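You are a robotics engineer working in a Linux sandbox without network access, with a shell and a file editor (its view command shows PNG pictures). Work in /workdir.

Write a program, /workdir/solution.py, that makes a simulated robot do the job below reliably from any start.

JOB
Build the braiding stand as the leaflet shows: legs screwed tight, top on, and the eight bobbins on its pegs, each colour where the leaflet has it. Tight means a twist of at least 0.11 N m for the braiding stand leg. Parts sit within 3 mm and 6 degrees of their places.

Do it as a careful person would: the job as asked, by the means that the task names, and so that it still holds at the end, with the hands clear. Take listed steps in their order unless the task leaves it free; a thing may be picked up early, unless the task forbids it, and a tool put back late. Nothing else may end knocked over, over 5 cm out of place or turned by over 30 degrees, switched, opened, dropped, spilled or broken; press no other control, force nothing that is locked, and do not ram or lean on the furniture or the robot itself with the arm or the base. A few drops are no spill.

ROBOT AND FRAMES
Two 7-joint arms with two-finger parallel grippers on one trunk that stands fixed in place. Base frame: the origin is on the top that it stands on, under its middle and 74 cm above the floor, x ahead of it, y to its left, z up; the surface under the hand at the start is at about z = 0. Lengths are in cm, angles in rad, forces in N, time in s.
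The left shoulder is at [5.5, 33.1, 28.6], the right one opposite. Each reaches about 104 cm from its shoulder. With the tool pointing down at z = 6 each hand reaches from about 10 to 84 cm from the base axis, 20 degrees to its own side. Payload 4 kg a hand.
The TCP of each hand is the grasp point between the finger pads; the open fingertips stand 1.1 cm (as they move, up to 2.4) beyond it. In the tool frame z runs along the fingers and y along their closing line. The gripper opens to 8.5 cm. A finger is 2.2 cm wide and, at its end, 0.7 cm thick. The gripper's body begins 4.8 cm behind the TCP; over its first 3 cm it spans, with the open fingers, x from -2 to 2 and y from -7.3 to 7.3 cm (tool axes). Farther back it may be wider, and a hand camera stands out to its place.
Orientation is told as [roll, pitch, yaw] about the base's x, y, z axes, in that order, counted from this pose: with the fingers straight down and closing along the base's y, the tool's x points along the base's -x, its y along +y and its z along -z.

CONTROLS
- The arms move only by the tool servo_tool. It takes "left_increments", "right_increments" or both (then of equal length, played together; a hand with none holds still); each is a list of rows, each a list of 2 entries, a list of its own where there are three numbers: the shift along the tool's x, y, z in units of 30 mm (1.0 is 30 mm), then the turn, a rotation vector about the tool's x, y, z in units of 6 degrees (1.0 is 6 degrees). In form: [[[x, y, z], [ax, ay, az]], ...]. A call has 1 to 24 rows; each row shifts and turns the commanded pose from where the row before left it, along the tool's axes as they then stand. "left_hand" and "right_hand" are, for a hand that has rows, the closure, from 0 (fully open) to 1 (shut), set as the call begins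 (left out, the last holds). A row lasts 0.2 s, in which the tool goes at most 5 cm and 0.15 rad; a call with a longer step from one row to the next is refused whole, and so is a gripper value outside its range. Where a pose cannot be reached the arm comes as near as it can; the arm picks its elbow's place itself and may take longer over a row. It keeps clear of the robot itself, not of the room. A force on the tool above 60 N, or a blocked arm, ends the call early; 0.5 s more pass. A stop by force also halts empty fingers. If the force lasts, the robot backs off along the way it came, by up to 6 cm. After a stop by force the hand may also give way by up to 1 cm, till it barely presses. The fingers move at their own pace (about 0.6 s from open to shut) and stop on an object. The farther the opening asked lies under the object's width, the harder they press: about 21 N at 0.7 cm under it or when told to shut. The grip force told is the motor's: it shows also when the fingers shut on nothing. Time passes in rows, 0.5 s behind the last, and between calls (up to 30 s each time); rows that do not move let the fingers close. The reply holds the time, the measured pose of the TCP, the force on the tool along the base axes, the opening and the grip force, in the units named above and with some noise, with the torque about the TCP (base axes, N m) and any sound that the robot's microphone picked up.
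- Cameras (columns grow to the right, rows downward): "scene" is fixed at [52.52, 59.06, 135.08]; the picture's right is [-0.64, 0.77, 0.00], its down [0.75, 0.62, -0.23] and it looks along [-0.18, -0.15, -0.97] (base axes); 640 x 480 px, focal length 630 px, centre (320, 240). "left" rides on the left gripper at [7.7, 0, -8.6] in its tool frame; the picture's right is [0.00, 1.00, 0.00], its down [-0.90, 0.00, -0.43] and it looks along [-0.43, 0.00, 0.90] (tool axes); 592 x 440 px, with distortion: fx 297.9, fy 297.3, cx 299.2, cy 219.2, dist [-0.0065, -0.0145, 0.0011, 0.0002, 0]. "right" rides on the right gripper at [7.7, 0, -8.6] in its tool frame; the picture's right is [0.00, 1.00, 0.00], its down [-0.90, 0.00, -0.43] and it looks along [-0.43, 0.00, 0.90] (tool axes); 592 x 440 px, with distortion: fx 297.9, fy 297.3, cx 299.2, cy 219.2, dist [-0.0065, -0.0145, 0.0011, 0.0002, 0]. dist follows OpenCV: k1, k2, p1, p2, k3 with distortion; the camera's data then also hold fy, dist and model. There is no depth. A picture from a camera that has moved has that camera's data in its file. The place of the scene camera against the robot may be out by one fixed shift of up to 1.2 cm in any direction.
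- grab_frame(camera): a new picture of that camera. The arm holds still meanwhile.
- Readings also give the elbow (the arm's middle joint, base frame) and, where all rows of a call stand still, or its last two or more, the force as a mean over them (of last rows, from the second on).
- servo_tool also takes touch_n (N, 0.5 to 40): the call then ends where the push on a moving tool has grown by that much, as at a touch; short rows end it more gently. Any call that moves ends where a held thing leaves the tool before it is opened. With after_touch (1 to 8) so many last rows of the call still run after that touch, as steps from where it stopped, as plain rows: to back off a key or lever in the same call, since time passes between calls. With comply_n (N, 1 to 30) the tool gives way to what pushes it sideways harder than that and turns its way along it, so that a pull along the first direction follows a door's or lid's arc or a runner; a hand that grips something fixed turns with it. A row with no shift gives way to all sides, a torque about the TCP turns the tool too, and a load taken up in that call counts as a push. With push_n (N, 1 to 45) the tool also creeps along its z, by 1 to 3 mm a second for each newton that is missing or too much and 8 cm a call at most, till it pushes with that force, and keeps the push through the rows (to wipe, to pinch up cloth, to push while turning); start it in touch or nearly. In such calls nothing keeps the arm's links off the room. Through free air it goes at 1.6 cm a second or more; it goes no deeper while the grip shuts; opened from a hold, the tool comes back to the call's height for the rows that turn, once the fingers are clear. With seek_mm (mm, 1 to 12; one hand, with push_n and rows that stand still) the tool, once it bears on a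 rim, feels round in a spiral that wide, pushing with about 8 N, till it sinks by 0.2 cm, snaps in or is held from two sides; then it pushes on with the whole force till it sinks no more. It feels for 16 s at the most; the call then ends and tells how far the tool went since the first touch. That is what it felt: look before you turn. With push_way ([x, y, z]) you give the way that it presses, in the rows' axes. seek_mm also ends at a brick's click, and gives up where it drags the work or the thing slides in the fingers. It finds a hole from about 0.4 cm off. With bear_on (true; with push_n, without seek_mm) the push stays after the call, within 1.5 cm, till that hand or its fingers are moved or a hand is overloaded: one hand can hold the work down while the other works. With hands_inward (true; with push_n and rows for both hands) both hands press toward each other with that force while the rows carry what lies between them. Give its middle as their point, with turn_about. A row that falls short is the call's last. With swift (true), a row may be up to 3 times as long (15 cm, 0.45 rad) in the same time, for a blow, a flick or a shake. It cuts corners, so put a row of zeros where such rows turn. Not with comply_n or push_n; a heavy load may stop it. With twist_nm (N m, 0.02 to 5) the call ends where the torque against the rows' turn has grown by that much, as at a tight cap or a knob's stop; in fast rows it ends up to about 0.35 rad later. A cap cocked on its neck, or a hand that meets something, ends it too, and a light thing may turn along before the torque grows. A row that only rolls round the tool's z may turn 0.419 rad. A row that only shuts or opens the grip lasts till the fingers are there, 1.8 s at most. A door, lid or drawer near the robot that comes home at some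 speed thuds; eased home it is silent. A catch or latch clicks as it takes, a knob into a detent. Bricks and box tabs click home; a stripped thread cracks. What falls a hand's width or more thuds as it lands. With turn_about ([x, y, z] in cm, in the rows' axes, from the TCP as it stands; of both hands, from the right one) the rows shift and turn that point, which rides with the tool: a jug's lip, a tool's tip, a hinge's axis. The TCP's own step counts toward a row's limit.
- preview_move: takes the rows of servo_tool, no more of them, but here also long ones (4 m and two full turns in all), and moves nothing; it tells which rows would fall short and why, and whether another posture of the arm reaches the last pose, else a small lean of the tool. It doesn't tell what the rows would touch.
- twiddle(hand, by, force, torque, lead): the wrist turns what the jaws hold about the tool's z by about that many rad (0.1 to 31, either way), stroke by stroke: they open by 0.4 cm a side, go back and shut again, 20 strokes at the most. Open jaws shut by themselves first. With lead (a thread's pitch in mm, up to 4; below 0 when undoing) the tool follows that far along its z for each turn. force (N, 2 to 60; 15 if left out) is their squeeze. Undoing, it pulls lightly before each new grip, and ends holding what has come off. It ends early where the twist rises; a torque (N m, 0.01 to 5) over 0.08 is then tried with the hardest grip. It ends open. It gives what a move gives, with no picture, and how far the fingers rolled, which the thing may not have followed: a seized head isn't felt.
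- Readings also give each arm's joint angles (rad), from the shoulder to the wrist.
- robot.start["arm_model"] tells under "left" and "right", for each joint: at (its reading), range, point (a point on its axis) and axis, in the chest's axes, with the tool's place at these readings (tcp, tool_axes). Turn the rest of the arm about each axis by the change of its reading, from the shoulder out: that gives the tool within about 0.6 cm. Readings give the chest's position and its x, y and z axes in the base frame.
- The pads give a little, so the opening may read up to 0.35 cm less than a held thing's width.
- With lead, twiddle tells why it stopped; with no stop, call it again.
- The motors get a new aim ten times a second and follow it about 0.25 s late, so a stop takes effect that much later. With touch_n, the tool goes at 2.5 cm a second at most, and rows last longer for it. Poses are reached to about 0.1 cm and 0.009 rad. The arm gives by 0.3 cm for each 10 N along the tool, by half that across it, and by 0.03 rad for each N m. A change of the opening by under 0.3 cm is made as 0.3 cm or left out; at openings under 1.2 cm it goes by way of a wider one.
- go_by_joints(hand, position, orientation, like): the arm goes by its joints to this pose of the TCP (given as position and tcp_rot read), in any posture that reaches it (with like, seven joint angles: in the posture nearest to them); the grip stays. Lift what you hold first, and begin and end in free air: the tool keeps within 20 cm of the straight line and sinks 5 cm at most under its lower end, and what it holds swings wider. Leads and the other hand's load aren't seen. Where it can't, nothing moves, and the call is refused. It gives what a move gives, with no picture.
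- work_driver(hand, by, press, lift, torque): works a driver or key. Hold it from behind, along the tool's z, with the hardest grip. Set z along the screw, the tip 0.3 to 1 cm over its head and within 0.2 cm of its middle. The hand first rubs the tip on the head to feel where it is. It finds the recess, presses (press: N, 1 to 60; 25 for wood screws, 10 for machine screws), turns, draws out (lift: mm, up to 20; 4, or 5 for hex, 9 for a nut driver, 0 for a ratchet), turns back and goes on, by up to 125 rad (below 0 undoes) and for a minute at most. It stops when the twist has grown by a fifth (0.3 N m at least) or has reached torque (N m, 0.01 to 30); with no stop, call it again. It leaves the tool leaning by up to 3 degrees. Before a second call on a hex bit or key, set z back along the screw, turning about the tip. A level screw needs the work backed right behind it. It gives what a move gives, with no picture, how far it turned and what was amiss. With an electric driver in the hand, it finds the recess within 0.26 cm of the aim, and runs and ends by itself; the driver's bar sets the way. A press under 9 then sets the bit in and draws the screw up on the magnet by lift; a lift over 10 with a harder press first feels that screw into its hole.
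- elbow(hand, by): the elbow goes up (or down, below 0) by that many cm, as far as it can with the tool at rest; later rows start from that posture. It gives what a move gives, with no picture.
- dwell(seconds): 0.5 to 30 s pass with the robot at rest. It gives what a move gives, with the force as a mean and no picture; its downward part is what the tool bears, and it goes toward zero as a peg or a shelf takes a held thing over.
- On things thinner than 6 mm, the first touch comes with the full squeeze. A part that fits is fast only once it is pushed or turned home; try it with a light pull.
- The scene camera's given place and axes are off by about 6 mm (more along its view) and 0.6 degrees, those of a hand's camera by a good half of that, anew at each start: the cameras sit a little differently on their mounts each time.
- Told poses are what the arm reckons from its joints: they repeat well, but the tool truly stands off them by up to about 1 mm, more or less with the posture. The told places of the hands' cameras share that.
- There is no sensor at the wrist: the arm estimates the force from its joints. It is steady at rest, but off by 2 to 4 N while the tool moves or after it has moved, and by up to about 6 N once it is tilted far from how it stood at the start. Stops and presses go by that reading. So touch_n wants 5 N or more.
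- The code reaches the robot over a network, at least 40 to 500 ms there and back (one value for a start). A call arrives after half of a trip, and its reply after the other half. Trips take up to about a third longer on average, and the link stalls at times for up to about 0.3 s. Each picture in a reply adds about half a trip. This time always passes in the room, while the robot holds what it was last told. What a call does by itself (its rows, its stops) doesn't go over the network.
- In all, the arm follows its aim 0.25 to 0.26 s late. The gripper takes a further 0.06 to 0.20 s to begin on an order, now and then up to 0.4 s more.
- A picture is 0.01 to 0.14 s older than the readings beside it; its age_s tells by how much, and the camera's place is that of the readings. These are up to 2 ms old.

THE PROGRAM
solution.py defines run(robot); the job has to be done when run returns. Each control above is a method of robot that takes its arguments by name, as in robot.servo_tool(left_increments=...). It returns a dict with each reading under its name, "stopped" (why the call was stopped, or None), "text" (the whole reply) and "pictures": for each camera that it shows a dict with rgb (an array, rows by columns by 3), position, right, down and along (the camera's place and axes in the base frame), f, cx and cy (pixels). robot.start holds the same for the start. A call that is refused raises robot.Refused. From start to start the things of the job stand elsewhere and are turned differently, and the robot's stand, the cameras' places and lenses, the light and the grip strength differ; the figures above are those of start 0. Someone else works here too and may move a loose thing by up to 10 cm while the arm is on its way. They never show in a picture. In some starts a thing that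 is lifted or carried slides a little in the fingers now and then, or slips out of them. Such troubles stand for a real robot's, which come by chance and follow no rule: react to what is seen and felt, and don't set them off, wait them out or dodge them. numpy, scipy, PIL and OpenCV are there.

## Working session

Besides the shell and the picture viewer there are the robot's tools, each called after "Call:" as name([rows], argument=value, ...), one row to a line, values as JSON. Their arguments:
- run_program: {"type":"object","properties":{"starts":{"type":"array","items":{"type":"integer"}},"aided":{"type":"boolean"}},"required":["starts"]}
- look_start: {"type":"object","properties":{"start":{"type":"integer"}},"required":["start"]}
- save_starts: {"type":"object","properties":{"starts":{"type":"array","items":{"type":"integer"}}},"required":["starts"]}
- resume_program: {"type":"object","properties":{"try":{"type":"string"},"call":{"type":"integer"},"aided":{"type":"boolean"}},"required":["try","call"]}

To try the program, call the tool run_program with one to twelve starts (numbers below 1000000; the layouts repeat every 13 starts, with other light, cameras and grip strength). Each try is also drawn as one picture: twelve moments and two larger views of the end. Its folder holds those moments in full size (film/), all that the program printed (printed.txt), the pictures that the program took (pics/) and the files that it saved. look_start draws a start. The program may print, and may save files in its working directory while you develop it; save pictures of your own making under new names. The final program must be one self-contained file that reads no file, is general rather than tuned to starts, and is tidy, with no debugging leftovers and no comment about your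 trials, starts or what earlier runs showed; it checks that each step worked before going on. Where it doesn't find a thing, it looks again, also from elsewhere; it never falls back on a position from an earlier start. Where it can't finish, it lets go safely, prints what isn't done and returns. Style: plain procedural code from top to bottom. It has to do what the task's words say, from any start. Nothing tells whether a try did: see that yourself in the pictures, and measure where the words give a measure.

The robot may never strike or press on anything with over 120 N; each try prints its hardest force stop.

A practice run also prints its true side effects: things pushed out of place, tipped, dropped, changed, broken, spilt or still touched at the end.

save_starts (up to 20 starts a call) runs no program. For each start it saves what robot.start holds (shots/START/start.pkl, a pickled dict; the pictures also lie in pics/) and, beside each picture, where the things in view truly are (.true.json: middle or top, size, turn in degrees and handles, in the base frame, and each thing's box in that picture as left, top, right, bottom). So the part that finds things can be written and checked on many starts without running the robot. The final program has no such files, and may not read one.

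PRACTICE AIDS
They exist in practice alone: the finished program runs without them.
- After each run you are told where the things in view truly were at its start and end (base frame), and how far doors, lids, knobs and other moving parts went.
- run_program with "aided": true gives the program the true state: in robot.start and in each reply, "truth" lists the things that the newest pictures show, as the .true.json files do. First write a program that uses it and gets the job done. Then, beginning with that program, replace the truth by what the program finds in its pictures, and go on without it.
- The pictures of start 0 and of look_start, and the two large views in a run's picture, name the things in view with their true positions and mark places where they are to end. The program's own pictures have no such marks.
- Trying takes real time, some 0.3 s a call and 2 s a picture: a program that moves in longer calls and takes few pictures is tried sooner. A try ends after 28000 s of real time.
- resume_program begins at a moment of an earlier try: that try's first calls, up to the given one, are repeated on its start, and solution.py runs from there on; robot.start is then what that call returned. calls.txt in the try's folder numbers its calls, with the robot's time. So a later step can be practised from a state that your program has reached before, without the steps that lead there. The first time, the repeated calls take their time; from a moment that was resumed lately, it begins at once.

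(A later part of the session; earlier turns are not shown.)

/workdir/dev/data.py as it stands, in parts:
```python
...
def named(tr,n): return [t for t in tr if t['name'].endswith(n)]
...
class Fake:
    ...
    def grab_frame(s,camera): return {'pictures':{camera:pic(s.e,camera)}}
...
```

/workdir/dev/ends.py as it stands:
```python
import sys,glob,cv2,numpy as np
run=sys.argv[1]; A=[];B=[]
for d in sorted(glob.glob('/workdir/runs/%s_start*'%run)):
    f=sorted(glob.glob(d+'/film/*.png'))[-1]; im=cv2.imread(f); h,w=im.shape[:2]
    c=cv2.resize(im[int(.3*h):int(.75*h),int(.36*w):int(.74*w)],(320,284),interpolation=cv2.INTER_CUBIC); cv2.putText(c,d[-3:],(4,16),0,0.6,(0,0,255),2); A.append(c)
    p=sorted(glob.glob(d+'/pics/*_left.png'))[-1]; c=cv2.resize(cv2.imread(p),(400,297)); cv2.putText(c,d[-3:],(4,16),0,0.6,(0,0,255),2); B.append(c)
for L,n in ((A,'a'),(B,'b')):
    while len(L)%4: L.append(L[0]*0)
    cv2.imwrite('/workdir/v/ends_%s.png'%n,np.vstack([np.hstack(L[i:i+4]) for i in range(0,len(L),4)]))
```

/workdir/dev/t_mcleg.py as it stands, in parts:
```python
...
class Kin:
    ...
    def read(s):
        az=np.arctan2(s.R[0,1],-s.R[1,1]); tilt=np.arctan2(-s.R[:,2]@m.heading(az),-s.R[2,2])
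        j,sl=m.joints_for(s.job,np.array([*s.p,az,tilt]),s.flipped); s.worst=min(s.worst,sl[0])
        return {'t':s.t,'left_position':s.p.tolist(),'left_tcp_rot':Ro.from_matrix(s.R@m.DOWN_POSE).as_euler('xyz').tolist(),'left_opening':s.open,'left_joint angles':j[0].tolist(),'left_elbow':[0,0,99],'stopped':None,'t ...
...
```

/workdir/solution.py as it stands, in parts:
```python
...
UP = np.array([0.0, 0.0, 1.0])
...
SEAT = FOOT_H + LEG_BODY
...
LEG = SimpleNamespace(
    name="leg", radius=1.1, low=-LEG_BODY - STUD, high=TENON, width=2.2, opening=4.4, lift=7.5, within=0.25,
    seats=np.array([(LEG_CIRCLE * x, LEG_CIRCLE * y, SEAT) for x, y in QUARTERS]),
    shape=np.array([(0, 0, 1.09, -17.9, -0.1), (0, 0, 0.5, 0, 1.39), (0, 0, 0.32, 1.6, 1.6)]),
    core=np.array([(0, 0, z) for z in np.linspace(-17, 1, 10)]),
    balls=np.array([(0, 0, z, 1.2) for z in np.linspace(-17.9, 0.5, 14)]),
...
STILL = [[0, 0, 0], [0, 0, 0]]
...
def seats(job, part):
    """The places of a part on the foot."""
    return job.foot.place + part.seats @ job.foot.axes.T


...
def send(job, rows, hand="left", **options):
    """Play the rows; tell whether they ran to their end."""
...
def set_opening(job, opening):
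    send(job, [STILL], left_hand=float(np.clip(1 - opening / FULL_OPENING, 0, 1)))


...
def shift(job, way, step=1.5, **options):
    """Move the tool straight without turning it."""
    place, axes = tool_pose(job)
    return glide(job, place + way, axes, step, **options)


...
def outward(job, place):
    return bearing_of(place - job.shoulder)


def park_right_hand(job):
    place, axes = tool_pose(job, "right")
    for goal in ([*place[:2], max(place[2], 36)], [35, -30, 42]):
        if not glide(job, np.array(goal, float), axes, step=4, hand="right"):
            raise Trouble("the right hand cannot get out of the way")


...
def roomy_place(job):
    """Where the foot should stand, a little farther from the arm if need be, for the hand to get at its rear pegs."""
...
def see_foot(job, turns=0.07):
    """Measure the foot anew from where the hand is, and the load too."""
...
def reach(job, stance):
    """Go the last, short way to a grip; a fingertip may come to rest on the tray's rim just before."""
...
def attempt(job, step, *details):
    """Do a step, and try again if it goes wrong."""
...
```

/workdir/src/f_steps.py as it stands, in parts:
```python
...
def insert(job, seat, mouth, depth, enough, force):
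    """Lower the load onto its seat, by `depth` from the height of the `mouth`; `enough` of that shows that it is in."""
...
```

View /workdir/v/a.png

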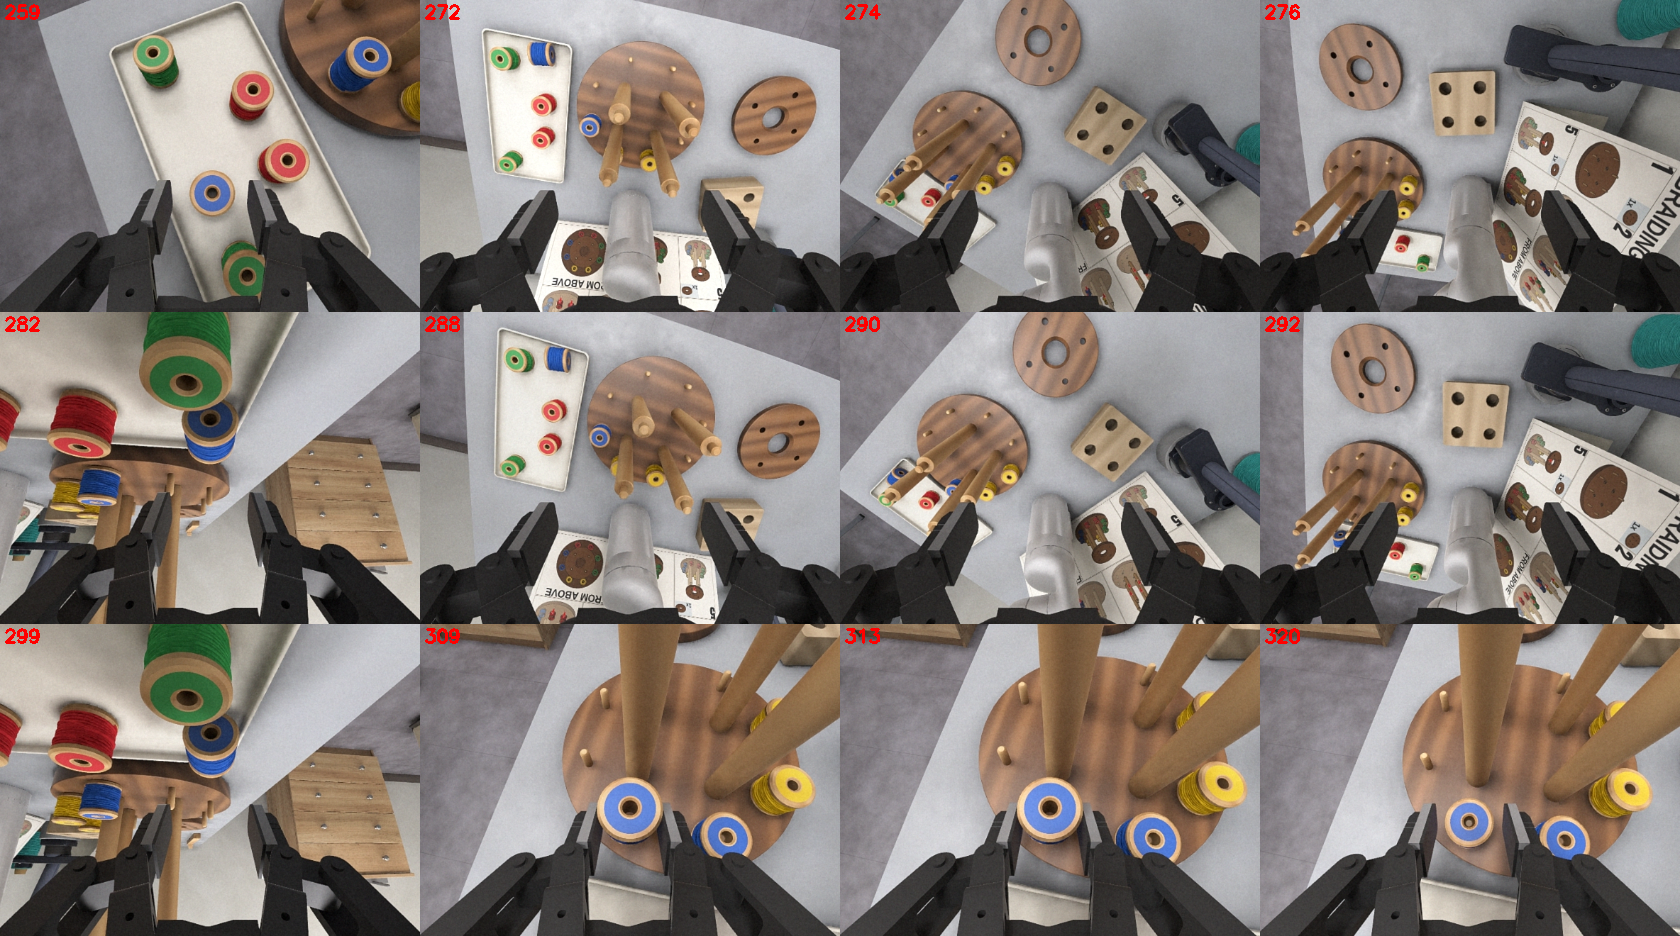

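```bash
cd /workdir; cp solution.py dev/final_v2.py; rm -rf dev/src_v2d; cp -r src dev/src_v2d; df -h /workdir | tail -1; du -sh runs
```

```text
/dev/vda        252G  6.1G   76G   8% /
4.6G	runs
```

Call:
run_program(starts=[1712,1713,1714,1715,1716,1717,1718,1719,1720,1721,1722,1724], aided=false)

```text
start 1712: the program ran to its end; ended at 815 s after 347 calls; force stops 0; side effects: none; picture: runs/025_start1712/film.png
truly, at the start (base frame, cm): braiding stand foot middle [24.5, 38.0, 2.3], turned 90.0 degrees; braiding stand top middle [33.9, 14.2, 0.8], turned 113.0 degrees; braiding bobbin middle [18.8, 63.8, 2.1], turned 85.0 degrees; braiding bobbin middle [31.4, 56.1, 2.1], turned 125.0 degrees; braiding bobbin middle [25.4, 63.2, 2.1], turned 165.0 degrees; braiding bobbin middle [11.6, 57.8, 2.1], turned -155.0 degrees; braiding bobbin middle [32.0, 62.6, 2.1], turned -115.0 degrees; braiding bobbin middle [12.2, 64.4, 2.1], turned -75.0 degrees; braiding bobbin middle [18.2, 57.2, 2.1], turned -35.0 degrees; braiding bobbin middle [24.8, 56.7, 2.1], turned 5.0 degrees; braiding stand leg middle [17.8, 11.0, 11.1], turned 82.0 degrees; braiding stand leg middle [11.5, 11.9, 11.1], turned 82.0 degrees; braiding stand leg middle [18.7, 17.4, 11.1], turned 82.0 degrees; braiding stand leg middle [12.3, 18.2, 11.1], turned 82.0 degrees; bobbin tray middle [21.8, 60.2, 0.7], turned 85.0 degrees; stand leg rack middle [15.1, 14.6, 2.2], turned 82.0 degrees
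truly, at the end (base frame, cm): braiding stand foot middle [27.3, 39.4, 2.3], turned 90.0 degrees; braiding stand top middle [27.3, 39.4, 21.0], turned 180.0 degrees; braiding bobbin middle [23.8, 47.9, 3.9], turned 41.0 degrees; braiding bobbin middle [30.9, 47.8, 3.9], turned 133.0 degrees; braiding bobbin middle [18.8, 43.0, 3.9], turned 173.0 degrees; braiding bobbin middle [23.7, 30.9, 3.9], turned -131.0 degrees; braiding bobbin middle [30.7, 30.9, 3.9], turned -143.0 degrees; braiding bobbin middle [35.8, 42.9, 3.9], turned -83.0 degrees; braiding bobbin middle [35.8, 35.8, 3.9], turned -35.0 degrees; braiding stand leg middle [31.0, 43.0, 11.4], turned -163.0 degrees; braiding stand leg middle [23.6, 35.7, 11.4], turned -156.0 degrees; braiding stand leg middle [23.6, 43.1, 11.4], turned -165.0 degrees; braiding stand leg middle [30.9, 35.7, 11.4], turned -166.0 degrees; bobbin tray middle [21.8, 60.2, 0.7], turned 85.0 degrees; swift arm middle [38.5, -30.5, 1.0], turned 87.0 degrees; swift knob middle [23.0, -25.5, 1.0], turned 90.0 degrees
The braiding stand is built.

start 1713: the program ran to its end; ended at 869 s after 353 calls; force stops 0; side effects: none; picture: runs/025_start1713/film.png
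truly, at the start (base frame, cm): braiding stand foot middle [24.1, 32.8, 2.3], turned 90.0 degrees; braiding stand top middle [29.5, 7.3, 0.8], turned 100.0 degrees; braiding bobbin middle [19.7, 59.5, 2.1], turned 83.0 degrees; braiding bobbin middle [32.0, 51.3, 2.1], turned 123.0 degrees; braiding bobbin middle [26.3, 58.7, 2.1], turned 163.0 degrees; braiding bobbin middle [12.4, 53.7, 2.1], turned -157.0 degrees; braiding bobbin middle [32.8, 57.9, 2.1], turned -117.0 degrees; braiding bobbin middle [13.2, 60.3, 2.1], turned -77.0 degrees; braiding bobbin middle [18.9, 52.9, 2.1], turned -37.0 degrees; braiding bobbin middle [25.5, 52.1, 2.1], turned 3.0 degrees; braiding stand leg middle [12.7, 9.7, 11.1], turned 93.0 degrees; braiding stand leg middle [6.3, 9.3, 11.1], turned 93.0 degrees; braiding stand leg middle [12.4, 16.1, 11.1], turned 93.0 degrees; braiding stand leg middle [6.0, 15.7, 11.1], turned 93.0 degrees; bobbin tray middle [22.6, 55.8, 0.7], turned 83.0 degrees; stand leg rack middle [9.3, 12.7, 2.2], turned 93.0 degrees
truly, at the end (base frame, cm): braiding stand foot middle [27.1, 31.4, 2.3], turned 89.0 degrees; braiding stand top middle [27.1, 31.4, 21.0], turned 179.0 degrees; braiding bobbin middle [30.8, 39.8, 3.9], turned 23.0 degrees; braiding bobbin middle [23.7, 40.0, 3.9], turned 131.0 degrees; braiding bobbin middle [18.6, 35.1, 3.9], turned -174.0 degrees; braiding bobbin middle [18.5, 28.0, 3.9], turned 99.0 degrees; braiding bobbin middle [23.4, 22.9, 3.9], turned -157.0 degrees; braiding bobbin middle [30.4, 22.7, 3.9], turned -172.0 degrees; braiding bobbin middle [35.5, 27.6, 3.9], turned -81.0 degrees; braiding bobbin middle [35.7, 34.7, 3.9], turned -33.0 degrees; braiding stand leg middle [23.5, 35.1, 11.4], turned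 -166.0 degrees; braiding stand leg middle [30.7, 27.6, 11.4], turned 121.0 degrees; braiding stand leg middle [30.8, 35.0, 11.4], turned -164.0 degrees; braiding stand leg middle [23.3, 27.8, 11.4], turned -179.0 degrees; bobbin tray middle [22.6, 55.8, 0.7], turned 83.0 degrees; swift arm middle [38.5, -35.5, 1.0], turned 87.0 degrees
The braiding stand is built.

start 1714: the program ran to its end; ended at 987 s after 405 calls; force stops 0; side effects: none; picture: runs/025_start1714/film.png
truly, at the start (base frame, cm): braiding stand foot middle [27.9, 28.1, 2.3], turned 89.0 degrees; braiding stand top middle [32.0, -0.5, 0.8], turned 98.0 degrees; braiding bobbin middle [25.6, 56.7, 2.1], turned 79.0 degrees; braiding bobbin middle [37.3, 47.7, 2.1], turned 119.0 degrees; braiding bobbin middle [32.0, 55.4, 2.1], turned 159.0 degrees; braiding bobbin middle [17.8, 51.4, 2.1], turned -161.0 degrees; braiding bobbin middle [38.5, 54.2, 2.1], turned -121.0 degrees; braiding bobbin middle [19.1, 57.9, 2.1], turned -81.0 degrees; braiding bobbin middle [24.3, 50.2, 2.1], turned -41.0 degrees; braiding bobbin middle [30.8, 48.9, 2.1], turned -1.0 degrees; braiding stand leg middle [16.4, 1.7, 11.1], turned 98.0 degrees; braiding stand leg middle [10.1, 0.7, 11.1], turned 98.0 degrees; braiding stand leg middle [15.5, 8.0, 11.1], turned 98.0 degrees; braiding stand leg middle [9.2, 7.1, 11.1], turned 98.0 degrees; bobbin tray middle [28.2, 52.8, 0.7], turned 79.0 degrees; stand leg rack middle [12.8, 4.4, 2.2], turned 98.0 degrees
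truly, at the end (base frame, cm): braiding stand foot middle [30.6, 27.1, 2.3], turned 87.0 degrees; braiding stand top middle [30.7, 27.0, 21.0], turned 178.0 degrees; braiding bobbin middle [27.5, 35.8, 3.9], turned 8.0 degrees; braiding bobbin middle [34.6, 35.4, 3.9], turned 112.0 degrees; braiding bobbin middle [22.3, 31.0, 3.9], turned -177.0 degrees; braiding bobbin middle [22.0, 23.9, 3.9], turned 103.0 degrees; braiding bobbin middle [33.8, 18.4, 3.9], turned -168.0 degrees; braiding bobbin middle [26.7, 18.7, 3.9], turned -171.0 degrees; braiding bobbin middle [39.0, 23.2, 3.9], turned -105.0 degrees; braiding bobbin middle [39.3, 30.2, 3.9], turned -37.0 degrees; braiding stand leg middle [27.1, 30.9, 11.4], turned 153.0 degrees; braiding stand leg middle [34.2, 23.2, 11.4], turned 163.0 degrees; braiding stand leg middle [34.5, 30.6, 11.4], turned -179.0 degrees; braiding stand leg middle [26.8, 23.6, 11.4], turned 130.0 degrees; bobbin tray middle [28.2, 52.8, 0.7], turned 79.0 degrees; swift arm middle [38.5, -40.5, 1.0], turned 87.0 degrees
Trouble in mount_leg: the arm stopped on its way: stopped in row 8 (left hand): the held thing left the tool; the commanded pose is now the measured one
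Trouble in mount_bobbin: the bobbin did not come up with the hand
The braiding stand is built.

start 1715: the program ran to its end; ended at 884 s after 364 calls; force stops 0; side effects: none; picture: runs/025_start1715/film.png
truly, at the start (base frame, cm): braiding stand foot middle [24.5, 38.0, 2.3], turned 90.0 degrees; braiding stand top middle [31.4, 12.6, 0.8], turned 108.0 degrees; braiding bobbin middle [14.6, 62.3, 2.1], turned 90.0 degrees; braiding bobbin middle [27.8, 55.7, 2.1], turned 130.0 degrees; braiding bobbin middle [21.2, 62.3, 2.1], turned 170.0 degrees; braiding bobbin middle [8.0, 55.8, 2.1], turned -150.0 degrees; braiding bobbin middle [27.8, 62.3, 2.1], turned -110.0 degrees; braiding bobbin middle [8.0, 62.4, 2.1], turned -70.0 degrees; braiding bobbin middle [14.6, 55.7, 2.1], turned -30.0 degrees; braiding bobbin middle [21.2, 55.7, 2.1], turned 10.0 degrees; braiding stand leg middle [12.6, 10.8, 11.1], turned 74.0 degrees; braiding stand leg middle [6.4, 12.5, 11.1], turned 74.0 degrees; braiding stand leg middle [14.3, 16.9, 11.1], turned 74.0 degrees; braiding stand leg middle [8.2, 18.7, 11.1], turned 74.0 degrees; bobbin tray middle [17.9, 59.0, 0.7], turned 90.0 degrees; stand leg rack middle [10.4, 14.7, 2.2], turned 74.0 degrees
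truly, at the end (base frame, cm): braiding stand foot middle [26.2, 39.0, 2.3], turned 90.0 degrees; braiding stand top middle [26.3, 38.9, 21.0], turned -180.0 degrees; braiding bobbin middle [29.8, 47.5, 3.9], turned 46.0 degrees; braiding bobbin middle [22.7, 47.5, 3.9], turned 150.0 degrees; braiding bobbin middle [17.7, 42.5, 3.9], turned 123.0 degrees; braiding bobbin middle [17.7, 35.4, 3.9], turned 110.0 degrees; braiding bobbin middle [29.8, 30.5, 3.9], turned -146.0 degrees; braiding bobbin middle [34.7, 42.5, 3.9], turned -82.0 degrees; braiding bobbin middle [34.8, 35.5, 3.9], turned -39.0 degrees; braiding stand leg middle [22.6, 42.6, 11.4], turned -148.0 degrees; braiding stand leg middle [22.6, 35.3, 11.4], turned -176.0 degrees; braiding stand leg middle [29.9, 42.7, 11.4], turned -169.0 degrees; braiding stand leg middle [29.9, 35.3, 11.4], turned -175.0 degrees; bobbin tray middle [17.9, 59.0, 0.7], turned 90.0 degrees; swift arm middle [38.5, -30.5, 1.0], turned 87.0 degrees; swift knob middle [23.0, -25.5, 1.0], turned 90.0 degrees
The braiding stand is built.

start 1716: the program ran to its end; ended at 988 s after 351 calls; force stops 0; side effects: none; picture: runs/025_start1716/film.png
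truly, at the start (base frame, cm): braiding stand foot middle [24.5, 38.0, 2.3], turned 90.0 degrees; braiding stand top middle [30.7, 10.9, 0.8], turned 98.0 degrees; braiding bobbin middle [16.7, 64.6, 2.1], turned 102.0 degrees; braiding bobbin middle [31.0, 61.1, 2.1], turned 142.0 degrees; braiding bobbin middle [23.1, 66.1, 2.1], turned -178.0 degrees; braiding bobbin middle [11.6, 56.8, 2.1], turned -138.0 degrees; braiding bobbin middle [29.5, 67.5, 2.1], turned -98.0 degrees; braiding bobbin middle [10.2, 63.2, 2.1], turned -58.0 degrees; braiding bobbin middle [18.1, 58.2, 2.1], turned -18.0 degrees; braiding bobbin middle [24.5, 59.6, 2.1], turned 22.0 degrees; braiding stand leg middle [13.9, 15.0, 11.1], turned 111.0 degrees; braiding stand leg middle [7.9, 12.7, 11.1], turned 111.0 degrees; braiding stand leg middle [11.5, 21.0, 11.1], turned 111.0 degrees; braiding stand leg middle [5.6, 18.7, 11.1], turned 111.0 degrees; bobbin tray middle [20.6, 62.1, 0.7], turned 102.0 degrees
truly, at the end (base frame, cm): braiding stand foot middle [27.8, 39.3, 2.3], turned 88.0 degrees; braiding stand top middle [27.8, 39.3, 21.0], turned 178.0 degrees; braiding bobbin middle [31.5, 47.7, 3.9], turned 47.0 degrees; braiding bobbin middle [24.5, 47.8, 3.9], turned 143.0 degrees; braiding bobbin middle [19.2, 36.0, 3.9], turned -169.0 degrees; braiding bobbin middle [24.0, 30.9, 3.9], turned -122.0 degrees; braiding bobbin middle [31.0, 30.6, 3.9], turned -134.0 degrees; braiding bobbin middle [36.4, 42.5, 3.9], turned -70.0 degrees; braiding bobbin middle [36.2, 35.5, 3.9], turned -22.0 degrees; braiding stand leg middle [24.2, 43.0, 11.4], turned -151.0 degrees; braiding stand leg middle [31.5, 42.8, 11.4], turned -114.0 degrees; braiding stand leg middle [24.0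, 35.7, 11.4], turned -172.0 degrees; braiding stand leg middle [31.3, 35.5, 11.4], turned -126.0 degrees; bobbin tray middle [20.6, 62.1, 0.7], turned 102.0 degrees; swift arm middle [38.5, -30.5, 1.0], turned 87.0 degrees; swift knob middle [23.0, -25.5, 1.0], turned 90.0 degrees
The braiding stand is built.

start 1717: the program ran to its end; ended at 885 s after 374 calls; force stops 0; side effects: none; picture: runs/025_start1717/film.png
truly, at the start (base frame, cm): braiding stand foot middle [24.5, 38.0, 2.3], turned 90.0 degrees; braiding stand top middle [32.3, 10.6, 0.8], turned 106.0 degrees; braiding bobbin middle [26.3, 64.7, 2.1], turned 83.0 degrees; braiding bobbin middle [38.6, 56.7, 2.1], turned 123.0 degrees; braiding bobbin middle [32.8, 64.0, 2.1], turned 163.0 degrees; braiding bobbin middle [18.9, 59.0, 2.1], turned -157.0 degrees; braiding bobbin middle [39.4, 63.2, 2.1], turned -117.0 degrees; braiding bobbin middle [19.7, 65.5, 2.1], turned -77.0 degrees; braiding bobbin middle [25.5, 58.2, 2.1], turned -37.0 degrees; braiding bobbin middle [32.0, 57.4, 2.1], turned 3.0 degrees; braiding stand leg middle [15.7, 12.0, 11.1], turned 102.0 degrees; braiding stand leg middle [9.4, 10.7, 11.1], turned 102.0 degrees; braiding stand leg middle [14.3, 18.3, 11.1], turned 102.0 degrees; braiding stand leg middle [8.1, 16.9, 11.1], turned 102.0 degrees; bobbin tray middle [29.2, 61.1, 0.7], turned 83.0 degrees; stand leg rack middle [11.9, 14.5, 2.2], turned 102.0 degrees
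truly, at the end (base frame, cm): braiding stand foot middle [27.7, 39.4, 2.3], turned 82.0 degrees; braiding stand top middle [27.7, 39.4, 21.0], turned 172.0 degrees; braiding bobbin middle [25.5, 48.4, 3.9], turned 44.0 degrees; braiding bobbin middle [32.4, 47.3, 3.9], turned 75.0 degrees; braiding bobbin middle [18.8, 37.2, 3.9], turned 180.0 degrees; braiding bobbin middle [19.9, 44.2, 3.9], turned 152.0 degrees; braiding bobbin middle [23.0, 31.5, 3.9], turned -120.0 degrees; braiding bobbin middle [30.0, 30.5, 3.9], turned -125.0 degrees; braiding bobbin middle [36.7, 41.7, 3.9], turned -73.0 degrees; braiding bobbin middle [35.6, 34.7, 3.9], turned -28.0 degrees; braiding stand leg middle [24.6, 43.6, 11.4], turned -158.0 degrees; braiding stand leg middle [31.9, 42.5, 11.4], turned -129.0 degrees; braiding stand leg middle [23.6, 36.3, 11.4], turned -168.0 degrees; braiding stand leg middle [30.8, 35.3, 11.4], turned -139.0 degrees; bobbin tray middle [29.2, 61.1, 0.7], turned 83.0 degrees; swift arm middle [38.5, -30.5, 1.0], turned 87.0 degrees
The braiding stand is built.

start 1718: the program ran to its end; ended at 871 s after 362 calls; force stops 0; side effects: none; picture: runs/025_start1718/film.png
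truly, at the start (base frame, cm): braiding stand foot middle [28.1, 34.4, 2.3], turned 91.0 degrees; braiding stand top middle [32.5, 9.5, 0.8], turned 116.0 degrees; braiding bobbin middle [21.1, 59.6, 2.1], turned 89.0 degrees; braiding bobbin middle [34.2, 52.8, 2.1], turned 129.0 degrees; braiding bobbin middle [27.7, 59.5, 2.1], turned 169.0 degrees; braiding bobbin middle [14.4, 53.0, 2.1], turned -151.0 degrees; braiding bobbin middle [34.3, 59.4, 2.1], turned -111.0 degrees; braiding bobbin middle [14.5, 59.6, 2.1], turned -71.0 degrees; braiding bobbin middle [21.0, 53.0, 2.1], turned -31.0 degrees; braiding bobbin middle [27.6, 52.9, 2.1], turned 9.0 degrees; braiding stand leg middle [15.8, 9.1, 11.1], turned 104.0 degrees; braiding stand leg middle [9.6, 7.5, 11.1], turned 104.0 degrees; braiding stand leg middle [14.2, 15.3, 11.1], turned 104.0 degrees; braiding stand leg middle [8.0, 13.7, 11.1], turned 104.0 degrees; bobbin tray middle [24.3, 56.2, 0.7], turned 89.0 degrees; stand leg rack middle [11.9, 11.4, 2.2], turned 104.0 degrees
truly, at the end (base frame, cm): braiding stand foot middle [29.8, 34.9, 2.3], turned 89.0 degrees; braiding stand top middle [29.8, 34.9, 21.0], turned 179.0 degrees; braiding bobbin middle [33.5, 43.4, 3.9], turned 42.0 degrees; braiding bobbin middle [26.4, 43.5, 3.9], turned 137.0 degrees; braiding bobbin middle [21.3, 38.6, 3.9], turned -167.0 degrees; braiding bobbin middle [21.2, 31.6, 3.9], turned 130.0 degrees; braiding bobbin middle [33.2, 26.4, 3.9], turned -151.0 degrees; braiding bobbin middle [26.2, 26.5, 3.9], turned -147.0 degrees; braiding bobbin middle [38.3, 31.3, 3.9], turned -71.0 degrees; braiding bobbin middle [38.3, 38.3, 3.9], turned -22.0 degrees; braiding stand leg middle [26.2, 38.7, 11.4],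 turned -160.0 degrees; braiding stand leg middle [33.4, 31.2, 11.4], turned 156.0 degrees; braiding stand leg middle [33.6, 38.6, 11.4], turned -166.0 degrees; braiding stand leg middle [26.1, 31.3, 11.4], turned -145.0 degrees; bobbin tray middle [24.3, 56.2, 0.7], turned 89.0 degrees; swift arm middle [38.5, -35.5, 1.0], turned 87.0 degrees
The braiding stand is built.

start 1719: the program ran to its end; ended at 827 s after 368 calls; force stops 0; side effects: none; picture: runs/025_start1719/film.png
truly, at the start (base frame, cm): braiding stand foot middle [26.5, 38.5, 2.3], turned 91.0 degrees; braiding stand top middle [30.4, 9.3, 0.8], turned 128.0 degrees; braiding bobbin middle [23.3, 64.4, 2.1], turned 92.0 degrees; braiding bobbin middle [36.7, 58.3, 2.1], turned 132.0 degrees; braiding bobbin middle [29.8, 64.7, 2.1], turned 172.0 degrees; braiding bobbin middle [16.9, 57.6, 2.1], turned -148.0 degrees; braiding bobbin middle [36.4, 64.9, 2.1], turned -108.0 degrees; braiding bobbin middle [16.7, 64.2, 2.1], turned -68.0 degrees; braiding bobbin middle [23.5, 57.8, 2.1], turned -28.0 degrees; braiding bobbin middle [30.1, 58.1, 2.1], turned 12.0 degrees; braiding stand leg middle [11.4, 14.1, 11.1], turned 95.0 degrees; braiding stand leg middle [5.0, 13.6, 11.1], turned 95.0 degrees; braiding stand leg middle [10.9, 20.5, 11.1], turned 95.0 degrees; braiding stand leg middle [4.5, 20.0, 11.1], turned 95.0 degrees; bobbin tray middle [26.7, 61.3, 0.7], turned 92.0 degrees; swift knob middle [23.0, -25.5, 1.0], turned 90.0 degrees
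truly, at the end (base frame, cm): braiding stand foot middle [27.6, 38.5, 2.3], turned 80.0 degrees; braiding stand top middle [27.6, 38.5, 21.0], turned 170.0 degrees; braiding bobbin middle [25.6, 47.5, 3.9], turned 39.0 degrees; braiding bobbin middle [32.5, 46.2, 3.9], turned 128.0 degrees; braiding bobbin middle [19.8, 43.5, 3.9], turned 168.0 degrees; braiding bobbin middle [29.5, 29.5, 3.9], turned -128.0 degrees; braiding bobbin middle [36.5, 40.4, 3.9], turned -68.0 degrees; braiding bobbin middle [35.3, 33.5, 3.9], turned -21.0 degrees; braiding stand leg middle [24.6, 42.8, 11.4], turned -158.0 degrees; braiding stand leg middle [31.8, 41.4, 11.4], turned -151.0 degrees; braiding stand leg middle [23.3, 35.5, 11.4], turned -148.0 degrees; braiding stand leg middle [30.5, 34.2, 11.4], turned -132.0 degrees; bobbin tray middle [26.7, 61.3, 0.7], turned 92.0 degrees; swift arm middle [38.5, -30.5, 1.0], turned 87.0 degrees; swift knob middle [23.0, -25.5, 1.0], turned 90.0 degrees
The braiding stand is built.

start 1720: the program ran to its end; ended at 912 s after 355 calls; force stops 0; side effects: none; picture: runs/025_start1720/film.png
truly, at the start (base frame, cm): braiding stand foot middle [24.6, 39.4, 2.3], turned 90.0 degrees; braiding stand top middle [30.8, 10.3, 0.8], turned 111.0 degrees; braiding bobbin middle [20.2, 65.5, 2.1], turned 93.0 degrees; braiding bobbin middle [33.7, 59.6, 2.1], turned 133.0 degrees; braiding bobbin middle [26.8, 65.9, 2.1], turned 173.0 degrees; braiding bobbin middle [13.9, 58.6, 2.1], turned -147.0 degrees; braiding bobbin middle [33.4, 66.2, 2.1], turned -107.0 degrees; braiding bobbin middle [13.6, 65.2, 2.1], turned -67.0 degrees; braiding bobbin middle [20.5, 59.0, 2.1], turned -27.0 degrees;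 braiding bobbin middle [27.1, 59.3, 2.1], turned 13.0 degrees; braiding stand leg middle [16.2, 10.9, 11.1], turned 92.0 degrees; braiding stand leg middle [9.8, 10.7, 11.1], turned 92.0 degrees; braiding stand leg middle [16.0, 17.3, 11.1], turned 92.0 degrees; braiding stand leg middle [9.6, 17.1, 11.1], turned 92.0 degrees; bobbin tray middle [23.7, 62.4, 0.7], turned 93.0 degrees; stand leg rack middle [12.9, 14.0, 2.2], turned 92.0 degrees
truly, at the end (base frame, cm): braiding stand foot middle [26.3, 40.1, 2.3], turned 90.0 degrees; braiding stand top middle [26.3, 40.1, 21.0], turned 180.0 degrees; braiding bobbin middle [22.8, 48.6, 3.9], turned 41.0 degrees; braiding bobbin middle [29.9, 48.6, 3.9], turned 136.0 degrees; braiding bobbin middle [17.9, 43.7, 3.9], turned -140.0 degrees; braiding bobbin middle [22.7, 31.6, 3.9], turned -124.0 degrees; braiding bobbin middle [29.8, 31.6, 3.9], turned -128.0 degrees; braiding bobbin middle [34.8, 43.6, 3.9], turned -67.0 degrees; braiding bobbin middle [34.8, 36.5, 3.9], turned -27.0 degrees; braiding stand leg middle [22.7, 43.8, 11.4], turned -143.0 degrees; braiding stand leg middle [22.6, 36.5, 11.4], turned -141.0 degrees; braiding stand leg middle [30.0, 43.8, 11.4], turned -153.0 degrees; braiding stand leg middle [30.0, 36.4, 11.4], turned -150.0 degrees; bobbin tray middle [23.7, 62.4, 0.7], turned 93.0 degrees; swift arm middle [38.5, -30.5, 1.0], turned 87.0 degrees; swift knob middle [23.0, -25.5, 1.0], turned 90.0 degrees
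The braiding stand is built.

start 1721: the program ran to its end; ended at 1095 s after 418 calls; force stops 0; side effects: none; picture: runs/025_start1721/film.png
truly, at the start (base frame, cm): braiding stand foot middle [24.1, 33.2, 2.3], turned 89.0 degrees; braiding stand top middle [34.4, 7.4, 0.8], turned 109.0 degrees; braiding bobbin middle [13.8, 60.6, 2.1], turned 81.0 degrees; braiding bobbin middle [25.7, 51.9, 2.1], turned 121.0 degrees; braiding bobbin middle [20.3, 59.5, 2.1], turned 161.0 degrees; braiding bobbin middle [6.2, 55.1, 2.1], turned -159.0 degrees; braiding bobbin middle [26.8, 58.5, 2.1], turned -119.0 degrees; braiding bobbin middle [7.3, 61.7, 2.1], turned -79.0 degrees; braiding bobbin middle [12.7, 54.1, 2.1], turned -39.0 degrees; braiding bobbin middle [19.2, 53.0, 2.1], turned 1.0 degrees; braiding stand leg middle [16.2, 7.7, 11.1], turned 84.0 degrees; braiding stand leg middle [9.9, 8.4, 11.1], turned 84.0 degrees; braiding stand leg middle [16.9, 14.1, 11.1], turned 84.0 degrees; braiding stand leg middle [10.5, 14.7, 11.1], turned 84.0 degrees; stand leg rack middle [13.4, 11.2, 2.2], turned 84.0 degrees; bobbin tray middle [16.5, 56.8, 0.7], turned 81.0 degrees
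truly, at the end (base frame, cm): braiding stand foot middle [27.0, 32.1, 2.3], turned 88.0 degrees; braiding stand top middle [27.0, 32.0, 21.0], turned 178.0 degrees; braiding bobbin middle [30.8, 40.5, 3.9], turned 13.0 degrees; braiding bobbin middle [23.7, 40.7, 3.9], turned 113.0 degrees; braiding bobbin middle [18.6, 35.9, 3.9], turned -174.0 degrees; braiding bobbin middle [23.2, 23.7, 3.9], turned -172.0 degrees; braiding bobbin middle [30.3, 23.4, 3.9], turned -148.0 degrees; braiding bobbin middle [35.4, 28.3, 3.9], turned -96.0 degrees; braiding bobbin middle [35.6, 35.3, 3.9], turned -43.0 degrees; braiding stand leg middle [30.8, 35.6, 11.4], turned -167.0 degrees; braiding stand leg middle [23.2, 28.5, 11.4], turned -177.0 degrees; braiding stand leg middle [23.5, 35.9, 11.4], turned -179.0 degrees; braiding stand leg middle [30.6, 28.3, 11.4], turned 127.0 degrees; bobbin tray middle [16.5, 56.8, 0.7], turned 81.0 degrees; swift arm middle [38.5, -35.5, 1.0], turned 87.0 degrees; swift knob middle [23.0, -30.5, 1.0], turned 90.0 degrees
Trouble in mount_bobbin: the bobbin needs another grip
The braiding stand is built.

start 1722: the program ran to its end; ended at 916 s after 352 calls; force stops 0; side effects: none; picture: runs/025_start1722/film.png
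truly, at the start (base frame, cm): braiding stand foot middle [27.2, 38.4, 2.3], turned 93.0 degrees; braiding stand top middle [31.8, 13.6, 0.8], turned 109.0 degrees; braiding bobbin middle [16.6, 64.7, 2.1], turned 96.0 degrees; braiding bobbin middle [30.4, 59.4, 2.1], turned 136.0 degrees; braiding bobbin middle [23.2, 65.3, 2.1], turned 176.0 degrees; braiding bobbin middle [10.7, 57.4, 2.1], turned -144.0 degrees; braiding bobbin middle [29.8, 66.0, 2.1], turned -104.0 degrees; braiding bobbin middle [10.1, 64.0, 2.1], turned -64.0 degrees; braiding bobbin middle [17.3, 58.1, 2.1], turned -24.0 degrees; braiding bobbin middle [23.9, 58.8, 2.1], turned 16.0 degrees; braiding stand leg middle [14.4, 12.0, 11.1], turned 75.0 degrees; braiding stand leg middle [8.2, 13.6, 11.1], turned 75.0 degrees; braiding stand leg middle [16.0, 18.1, 11.1], turned 75.0 degrees; braiding stand leg middle [9.9, 19.8, 11.1], turned 75.0 degrees; bobbin tray middle [20.3, 61.7, 0.7], turned 96.0 degrees; stand leg rack middle [12.1, 15.9, 2.2], turned 75.0 degrees
truly, at the end (base frame, cm): braiding stand foot middle [29.3, 37.1, 2.3], turned 87.0 degrees; braiding stand top middle [29.3, 37.1, 21.0], turned 177.0 degrees; braiding bobbin middle [33.2, 45.5, 3.9], turned 43.0 degrees; braiding bobbin middle [26.1, 45.7, 3.9], turned 139.0 degrees; braiding bobbin middle [20.9, 41.0, 3.9], turned -169.0 degrees; braiding bobbin middle [20.7, 34.0, 3.9], turned 128.0 degrees; braiding bobbin middle [25.4, 28.8, 3.9], turned -131.0 degrees; braiding bobbin middle [32.4, 28.5, 3.9], turned -144.0 degrees; braiding bobbin middle [37.9, 40.3, 3.9], turned -80.0 degrees; braiding bobbin middle [37.6, 33.2, 3.9], turned -36.0 degrees; braiding stand leg middle [25.8, 41.0, 11.4],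 turned -163.0 degrees; braiding stand leg middle [25.4, 33.6, 11.4], turned -164.0 degrees; braiding stand leg middle [33.1, 40.6, 11.4], turned -178.0 degrees; braiding stand leg middle [32.8, 33.3, 11.4], turned 177.0 degrees; bobbin tray middle [20.3, 61.7, 0.7], turned 96.0 degrees; swift arm middle [38.5, -30.5, 1.0], turned 87.0 degrees
The braiding stand is built.

start 1724: the program ran to its end; ended at 977 s after 393 calls; force stops 0; side effects: none; picture: runs/025_start1724/film.png
truly, at the start (base frame, cm): braiding stand foot middle [24.5, 38.0, 2.3], turned 90.0 degrees; braiding stand top middle [32.4, 11.3, 0.8], turned 104.0 degrees; braiding bobbin middle [16.8, 64.6, 2.1], turned 82.0 degrees; braiding bobbin middle [28.9, 56.3, 2.1], turned 122.0 degrees; braiding bobbin middle [23.3, 63.7, 2.1], turned 162.0 degrees; braiding bobbin middle [9.3, 59.0, 2.1], turned -158.0 degrees; braiding bobbin middle [29.8, 62.8, 2.1], turned -118.0 degrees; braiding bobbin middle [10.2, 65.6, 2.1], turned -78.0 degrees; braiding bobbin middle [15.8, 58.1, 2.1], turned -38.0 degrees; braiding bobbin middle [22.4, 57.2, 2.1], turned 2.0 degrees; braiding stand leg middle [13.7, 13.8, 11.1], turned 89.0 degrees; braiding stand leg middle [7.3, 14.0, 11.1], turned 88.0 degrees; braiding stand leg middle [13.8, 20.2, 11.1], turned 88.0 degrees; braiding stand leg middle [7.4, 20.4, 11.1], turned 88.0 degrees; bobbin tray middle [19.6, 60.9, 0.7], turned 82.0 degrees; swift knob middle [23.0, -25.5, 1.0], turned 90.0 degrees
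truly, at the end (base frame, cm): braiding stand foot middle [27.6, 39.3, 2.3], turned 89.0 degrees; braiding stand top middle [27.6, 39.2, 21.0], turned 179.0 degrees; braiding bobbin middle [31.2, 47.7, 3.9], turned 30.0 degrees; braiding bobbin middle [19.1, 42.9, 3.9], turned 118.0 degrees; braiding bobbin middle [31.0, 30.7, 3.9], turned -150.0 degrees; braiding bobbin middle [36.1, 42.7, 3.9], turned -89.0 degrees; braiding bobbin middle [36.0, 35.6, 3.9], turned -41.0 degrees; braiding stand leg middle [23.9, 43.0, 11.4], turned -145.0 degrees; braiding stand leg middle [23.8, 35.6, 11.4], turned -145.0 degrees; braiding stand leg middle [31.3, 42.9, 11.4], turned -164.0 degrees; braiding stand leg middle [31.2, 35.5, 11.4], turned -156.0 degrees; bobbin tray middle [19.6, 60.9, 0.7], turned 82.0 degrees; swift arm middle [38.5, -30.5, 1.0], turned 87.0 degrees; swift knob middle [23.0, -25.5, 1.0], turned 90.0 degrees
Trouble in mount_bobbin: the bobbin did not come up with the hand
The braiding stand is built.
```

```bash
cd /workdir; python dev/ends.py 025; grep -h "twiddle" runs/021_start600/out.txt | cut -c1-420 | head -8; python - <<'EOF'
import sys; sys.path.insert(0,'/workdir/dev')
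from data import *
for e in read('/workdir/runs/021_start600'):
    if e['name']=='twiddle' and 'asked' in str(e['reply']['stopped']):
        print(e['reply']['text'][:1500]); break
EOF
```

```text
[51] twiddle ['chest axes: [[1.0, 0.0, 0.0], [0.0, 1.0, 0.0], [0.0, 0.0, 1.0]]', 'fingers rolled: 16.93', 'strokes: 6'] [25.65, 38.93, 18.78] [1.667, -0.911, 1.04, 2.389, 0.764, 1.396, 3.065]
[55] twiddle ['fingers rolled: 0.716', 'strokes: 2', 'stopped: the twist at the wrist rose to the torque asked for'] [25.73, 38.68, 19.05] [0.48, -0.124, 0.703, 2.375, 0.101, 0.866, -0.342]
[81] twiddle ['chest axes: [[1.0, 0.0, 0.0], [0.0, 1.0, 0.0], [0.0, 0.0, 1.0]]', 'fingers rolled: 15.184', 'strokes: 6'] [33.18, 38.59, 18.81] [-0.192, 0.098, 0.021, 2.192, -0.005, 0.853, 2.628]
[84] twiddle ['fingers rolled: 2.007', 'strokes: 3', 'stopped: the twist at the wrist rose to the torque asked for'] [33.14, 38.58, 18.91] [-0.138, 0.093, 0.079, 2.194, -0.014, 0.855, 1.532]
[109] twiddle ['chest axes: [[1.0, 0.0, 0.0], [0.0, 1.0, 0.0], [0.0, 0.0, 1.0]]', 'fingers rolled: 16.755', 'strokes: 6'] [25.71, 31.44, 18.79] [1.911, -0.742, 1.098, 2.403, 0.693, 1.241, 3.061]
[113] twiddle ['fingers rolled: 0.733', 'strokes: 2', 'stopped: the twist at the wrist rose to the torque asked for'] [25.63, 31.48, 19.08] [0.691, -0.14, 0.559, 2.395, 0.093, 0.864, -0.159]
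[141] twiddle ['chest axes: [[1.0, 0.0, 0.0], [0.0, 1.0, 0.0], [0.0, 0.0, 1.0]]', 'fingers rolled: 15.184', 'strokes: 6'] [32.92, 31.2, 18.92] [0.051, 0.075, -0.007, 2.213, -0.005, 0.848, 2.623]
[144] twiddle ['fingers rolled: 2.007', 'strokes: 3', 'stopped: the twist at the wrist rose to the torque asked for'] [32.75, 31.2, 18.96] [0.079, 0.077, 0.014, 2.21, 0.002, 0.86, 1.55]
t: 186.0
left_position: [25.73, 38.68, 19.05]
left_tcp_rot: [0.002, -0.003, -2.644]
left_contact_force: [0.6, -1.0, -1.0]
left_mean force: [0.58, -1.08, -0.97]
left_torque: [0.21, -0.03, 0.02]
left_opening: 3.24
left_gripper_force: 0.0
left_joint angles: [0.48, -0.124, 0.703, 2.375, 0.101, 0.866, -0.342]
left_elbow: [2.11, 35.79, 70.38]
right_position: [35.09, -30.01, 41.99]
right_tcp_rot: [0.002, -0.002, 0.0]
right_contact_force: [-2.4, 1.4, -0.8]
right_mean force: [-2.58, 1.41, -0.7]
right_torque: [-0.27, -0.41, 0.0]
right_opening: 8.52
right_gripper_force: 0.1
right_joint angles: [0.387, -0.061, 0.269, 1.555, 0.016, 1.644, 3.023]
right_elbow: [4.0, -34.41, 70.61]
chest position: [0.02, -0.0, 28.59]
chest axes: [[1.0, 0.0, 0.0], [0.0, 1.0, 0.0], [0.0, 0.0, 1.0]]
fingers rolled: 0.716
strokes: 2
stopped: the twist at the wrist rose to the torque asked for
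```

View /workdir/v/ends_a.png

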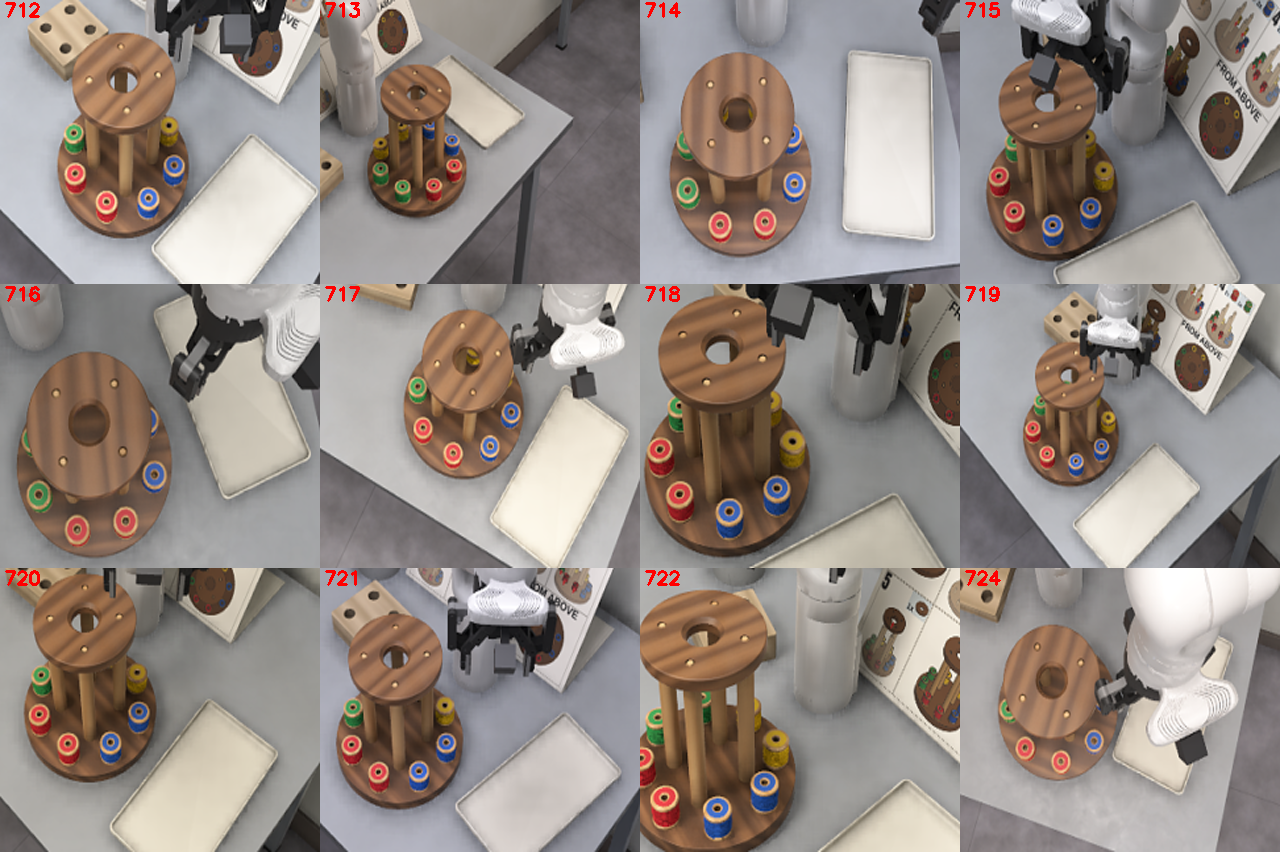

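```bash
cd /workdir/dev; cat README_needed | head -20; cat > t_tight.py <<'EOF'
from data import *
import glob
rows=[]
for run in sorted(glob.glob('/workdir/runs/021_start*'))+sorted(glob.glob('/workdir/runs/020_start*')):
    es=list(read(run)); last=None; rolled=0; out=[]
    for i,e in enumerate(es):
        tr=e['reply'].get('truth') if isinstance(e['reply'],dict) else None
        if e['name']=='grab_frame' and tr:
            legs=named(tr,'stand leg'); foot=named(tr,'stand foot')
            p=np.array(e['reading']['left_position'])
            if legs and foot:
                l=min(legs,key=lambda t:np.linalg.norm(np.array(t['centre'][:2])-p[:2]))
                cur=(l['yaw']-foot[0]['yaw'],l['centre'][2],foot[0]['yaw'])
                if rolled and last: out.append('%4.0f(z%.2f r%.1f f%+.0f)'%((last[0]-cur[0]+180)%360-180,cur[1],rolled,cur[2]-last[2]))
                rolled=0; last=cur
        if e['name']=='twiddle': rolled+=float(re.search(r'fingers rolled: (\S+)',e['reply']['text']).group(1))
    print(run[-12:],' '.join(out))
EOF
python t_tight.py
```

```text
021_start600   -9(z11.40 r17.6 f-2)   -7(z11.40 r17.2 f+0)   -5(z11.40 r17.5 f+0)   -5(z11.40 r17.2 f-2)
021_start601   -2(z11.40 r17.6 f-6)   -6(z11.40 r17.2 f-1)   -3(z11.40 r17.8 f-4)    1(z11.40 r17.2 f+0)
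021_start602   -7(z11.40 r17.5 f-1)   -7(z11.40 r17.2 f-1)   -2(z11.40 r17.7 f+0)   -7(z11.40 r17.2 f+0)
021_start603   -8(z11.40 r17.5 f-1)   -4(z11.40 r17.2 f+0)   -4(z11.40 r17.7 f+0)   -4(z11.40 r17.2 f+0)
021_start604   -7(z11.40 r17.6 f-3)   -7(z11.40 r17.3 f+0)   -9(z11.40 r17.5 f+0)   -6(z11.40 r17.2 f+0)
021_start605   -5(z11.40 r17.7 f-2)   -6(z11.40 r17.2 f-1)   -1(z11.40 r17.8 f+0)   -6(z11.40 r17.2 f+0)
021_start606   -8(z11.40 r17.5 f-1)   -6(z11.40 r17.2 f+0)   -4(z11.40 r17.8 f-1)   -5(z11.40 r17.2 f+0)
021_start607   -9(z11.40 r17.5 f+0)   -4(z11.40 r17.2 f-1)   -2(z11.40 r17.5 f+0)   -7(z11.40 r17.2 f+0)
021_start608   -4(z11.40 r17.5 f+0)   -5(z11.40 r17.2 f-1)    0(z11.40 r17.8 f+0)   -4(z11.40 r17.2 f+0)
021_start609   -2(z11.40 r17.5 f+0)   -4(z11.40 r17.3 f+0)   -4(z11.40 r17.2 f-1)   -3(z11.40 r17.5 f+0)
021_start610   -7(z11.40 r17.7 f-2)   -6(z11.40 r17.2 f+0)   -6(z11.40 r17.5 f+0)   -5(z11.40 r17.2 f+0)
021_start611   -1(z11.40 r17.7 f-2)   -5(z11.40 r17.2 f-1)   -6(z11.40 r17.3 f-1)   -6(z11.40 r17.2 f+0)
020_start400   -4(z11.40 r17.5 f-2)   -9(z11.40 r17.2 f-1)   -5(z11.40 r17.5 f+0)   -4(z11.40 r17.2 f+0)
020_start411   -3(z11.40 r17.5 f+0)   -6(z11.40 r17.2 f+0)    1(z11.40 r17.5 f+0)   -6(z11.40 r17.2 f+0)
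```

```bash
cd /workdir; cp dev/final_v2.py solution.py; cat >> solution.py <<'EOF'


def probe(job, hole, sign):
    seat = seats(job, LEG)[hole]
    stance = np.array([*seat[:2], SEAT - 1.1, outward(job, seat), 0])
    reach(job, stance)
    send(job, [STILL] * 4)
    zero = job.reading["left_torque"][2]
    set_opening(job, 0)
    out = []
    for k in range(14):
        send(job, [[[0, 0, 0], [0, 0, sign * (k > 0) / 6]]] + [STILL] * 3)
        torque = job.reading["left_torque"][2]
        truth = job.robot.grab_frame(camera="left")["truth"]
        legs = [t for t in truth if t["name"].endswith("stand leg")]
        leg = min(legs, key=lambda t: np.linalg.norm(np.array(t["centre"][:2]) - seat[:2]))
        foot = [t for t in truth if t["name"].endswith("stand foot")]
        out.append("%.2f/%.0f/%s" % (torque - zero, leg["yaw"], "%.0f" % foot[0]["yaw"] if foot else "-"))
    print("probe", hole, sign, "zero", zero, "grip", job.reading["left_gripper_force"], " ".join(out))
    set_opening(job, 3.4)
    shift(job, 7 * UP, step=2.5)
    see_foot(job, 0.35)


def run(robot):
    first_joint, second_joint = robot.start["arm_model"]["left"]["point"][:2]
    job = SimpleNamespace(
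        robot=robot, reading=robot.start, flipped=False, held=None, grey=None, mount=np.zeros(6),
        shoulder=np.add(robot.start["chest position"], [*first_joint[:2], second_joint[2]]),
        plan=[None] * 8, foot=None, loose=[], built=set(), rack=[], tray=[])
    park_right_hand(job)
    attempt(job, get_bearings)
    attempt(job, draw_foot, roomy_place(job))
    for hole, sign in ((1, 1), (0, -1), (2, 1)):
        attempt(job, mount_leg, hole)
        probe(job, hole, sign)
EOF
```

```text
(no output)
```

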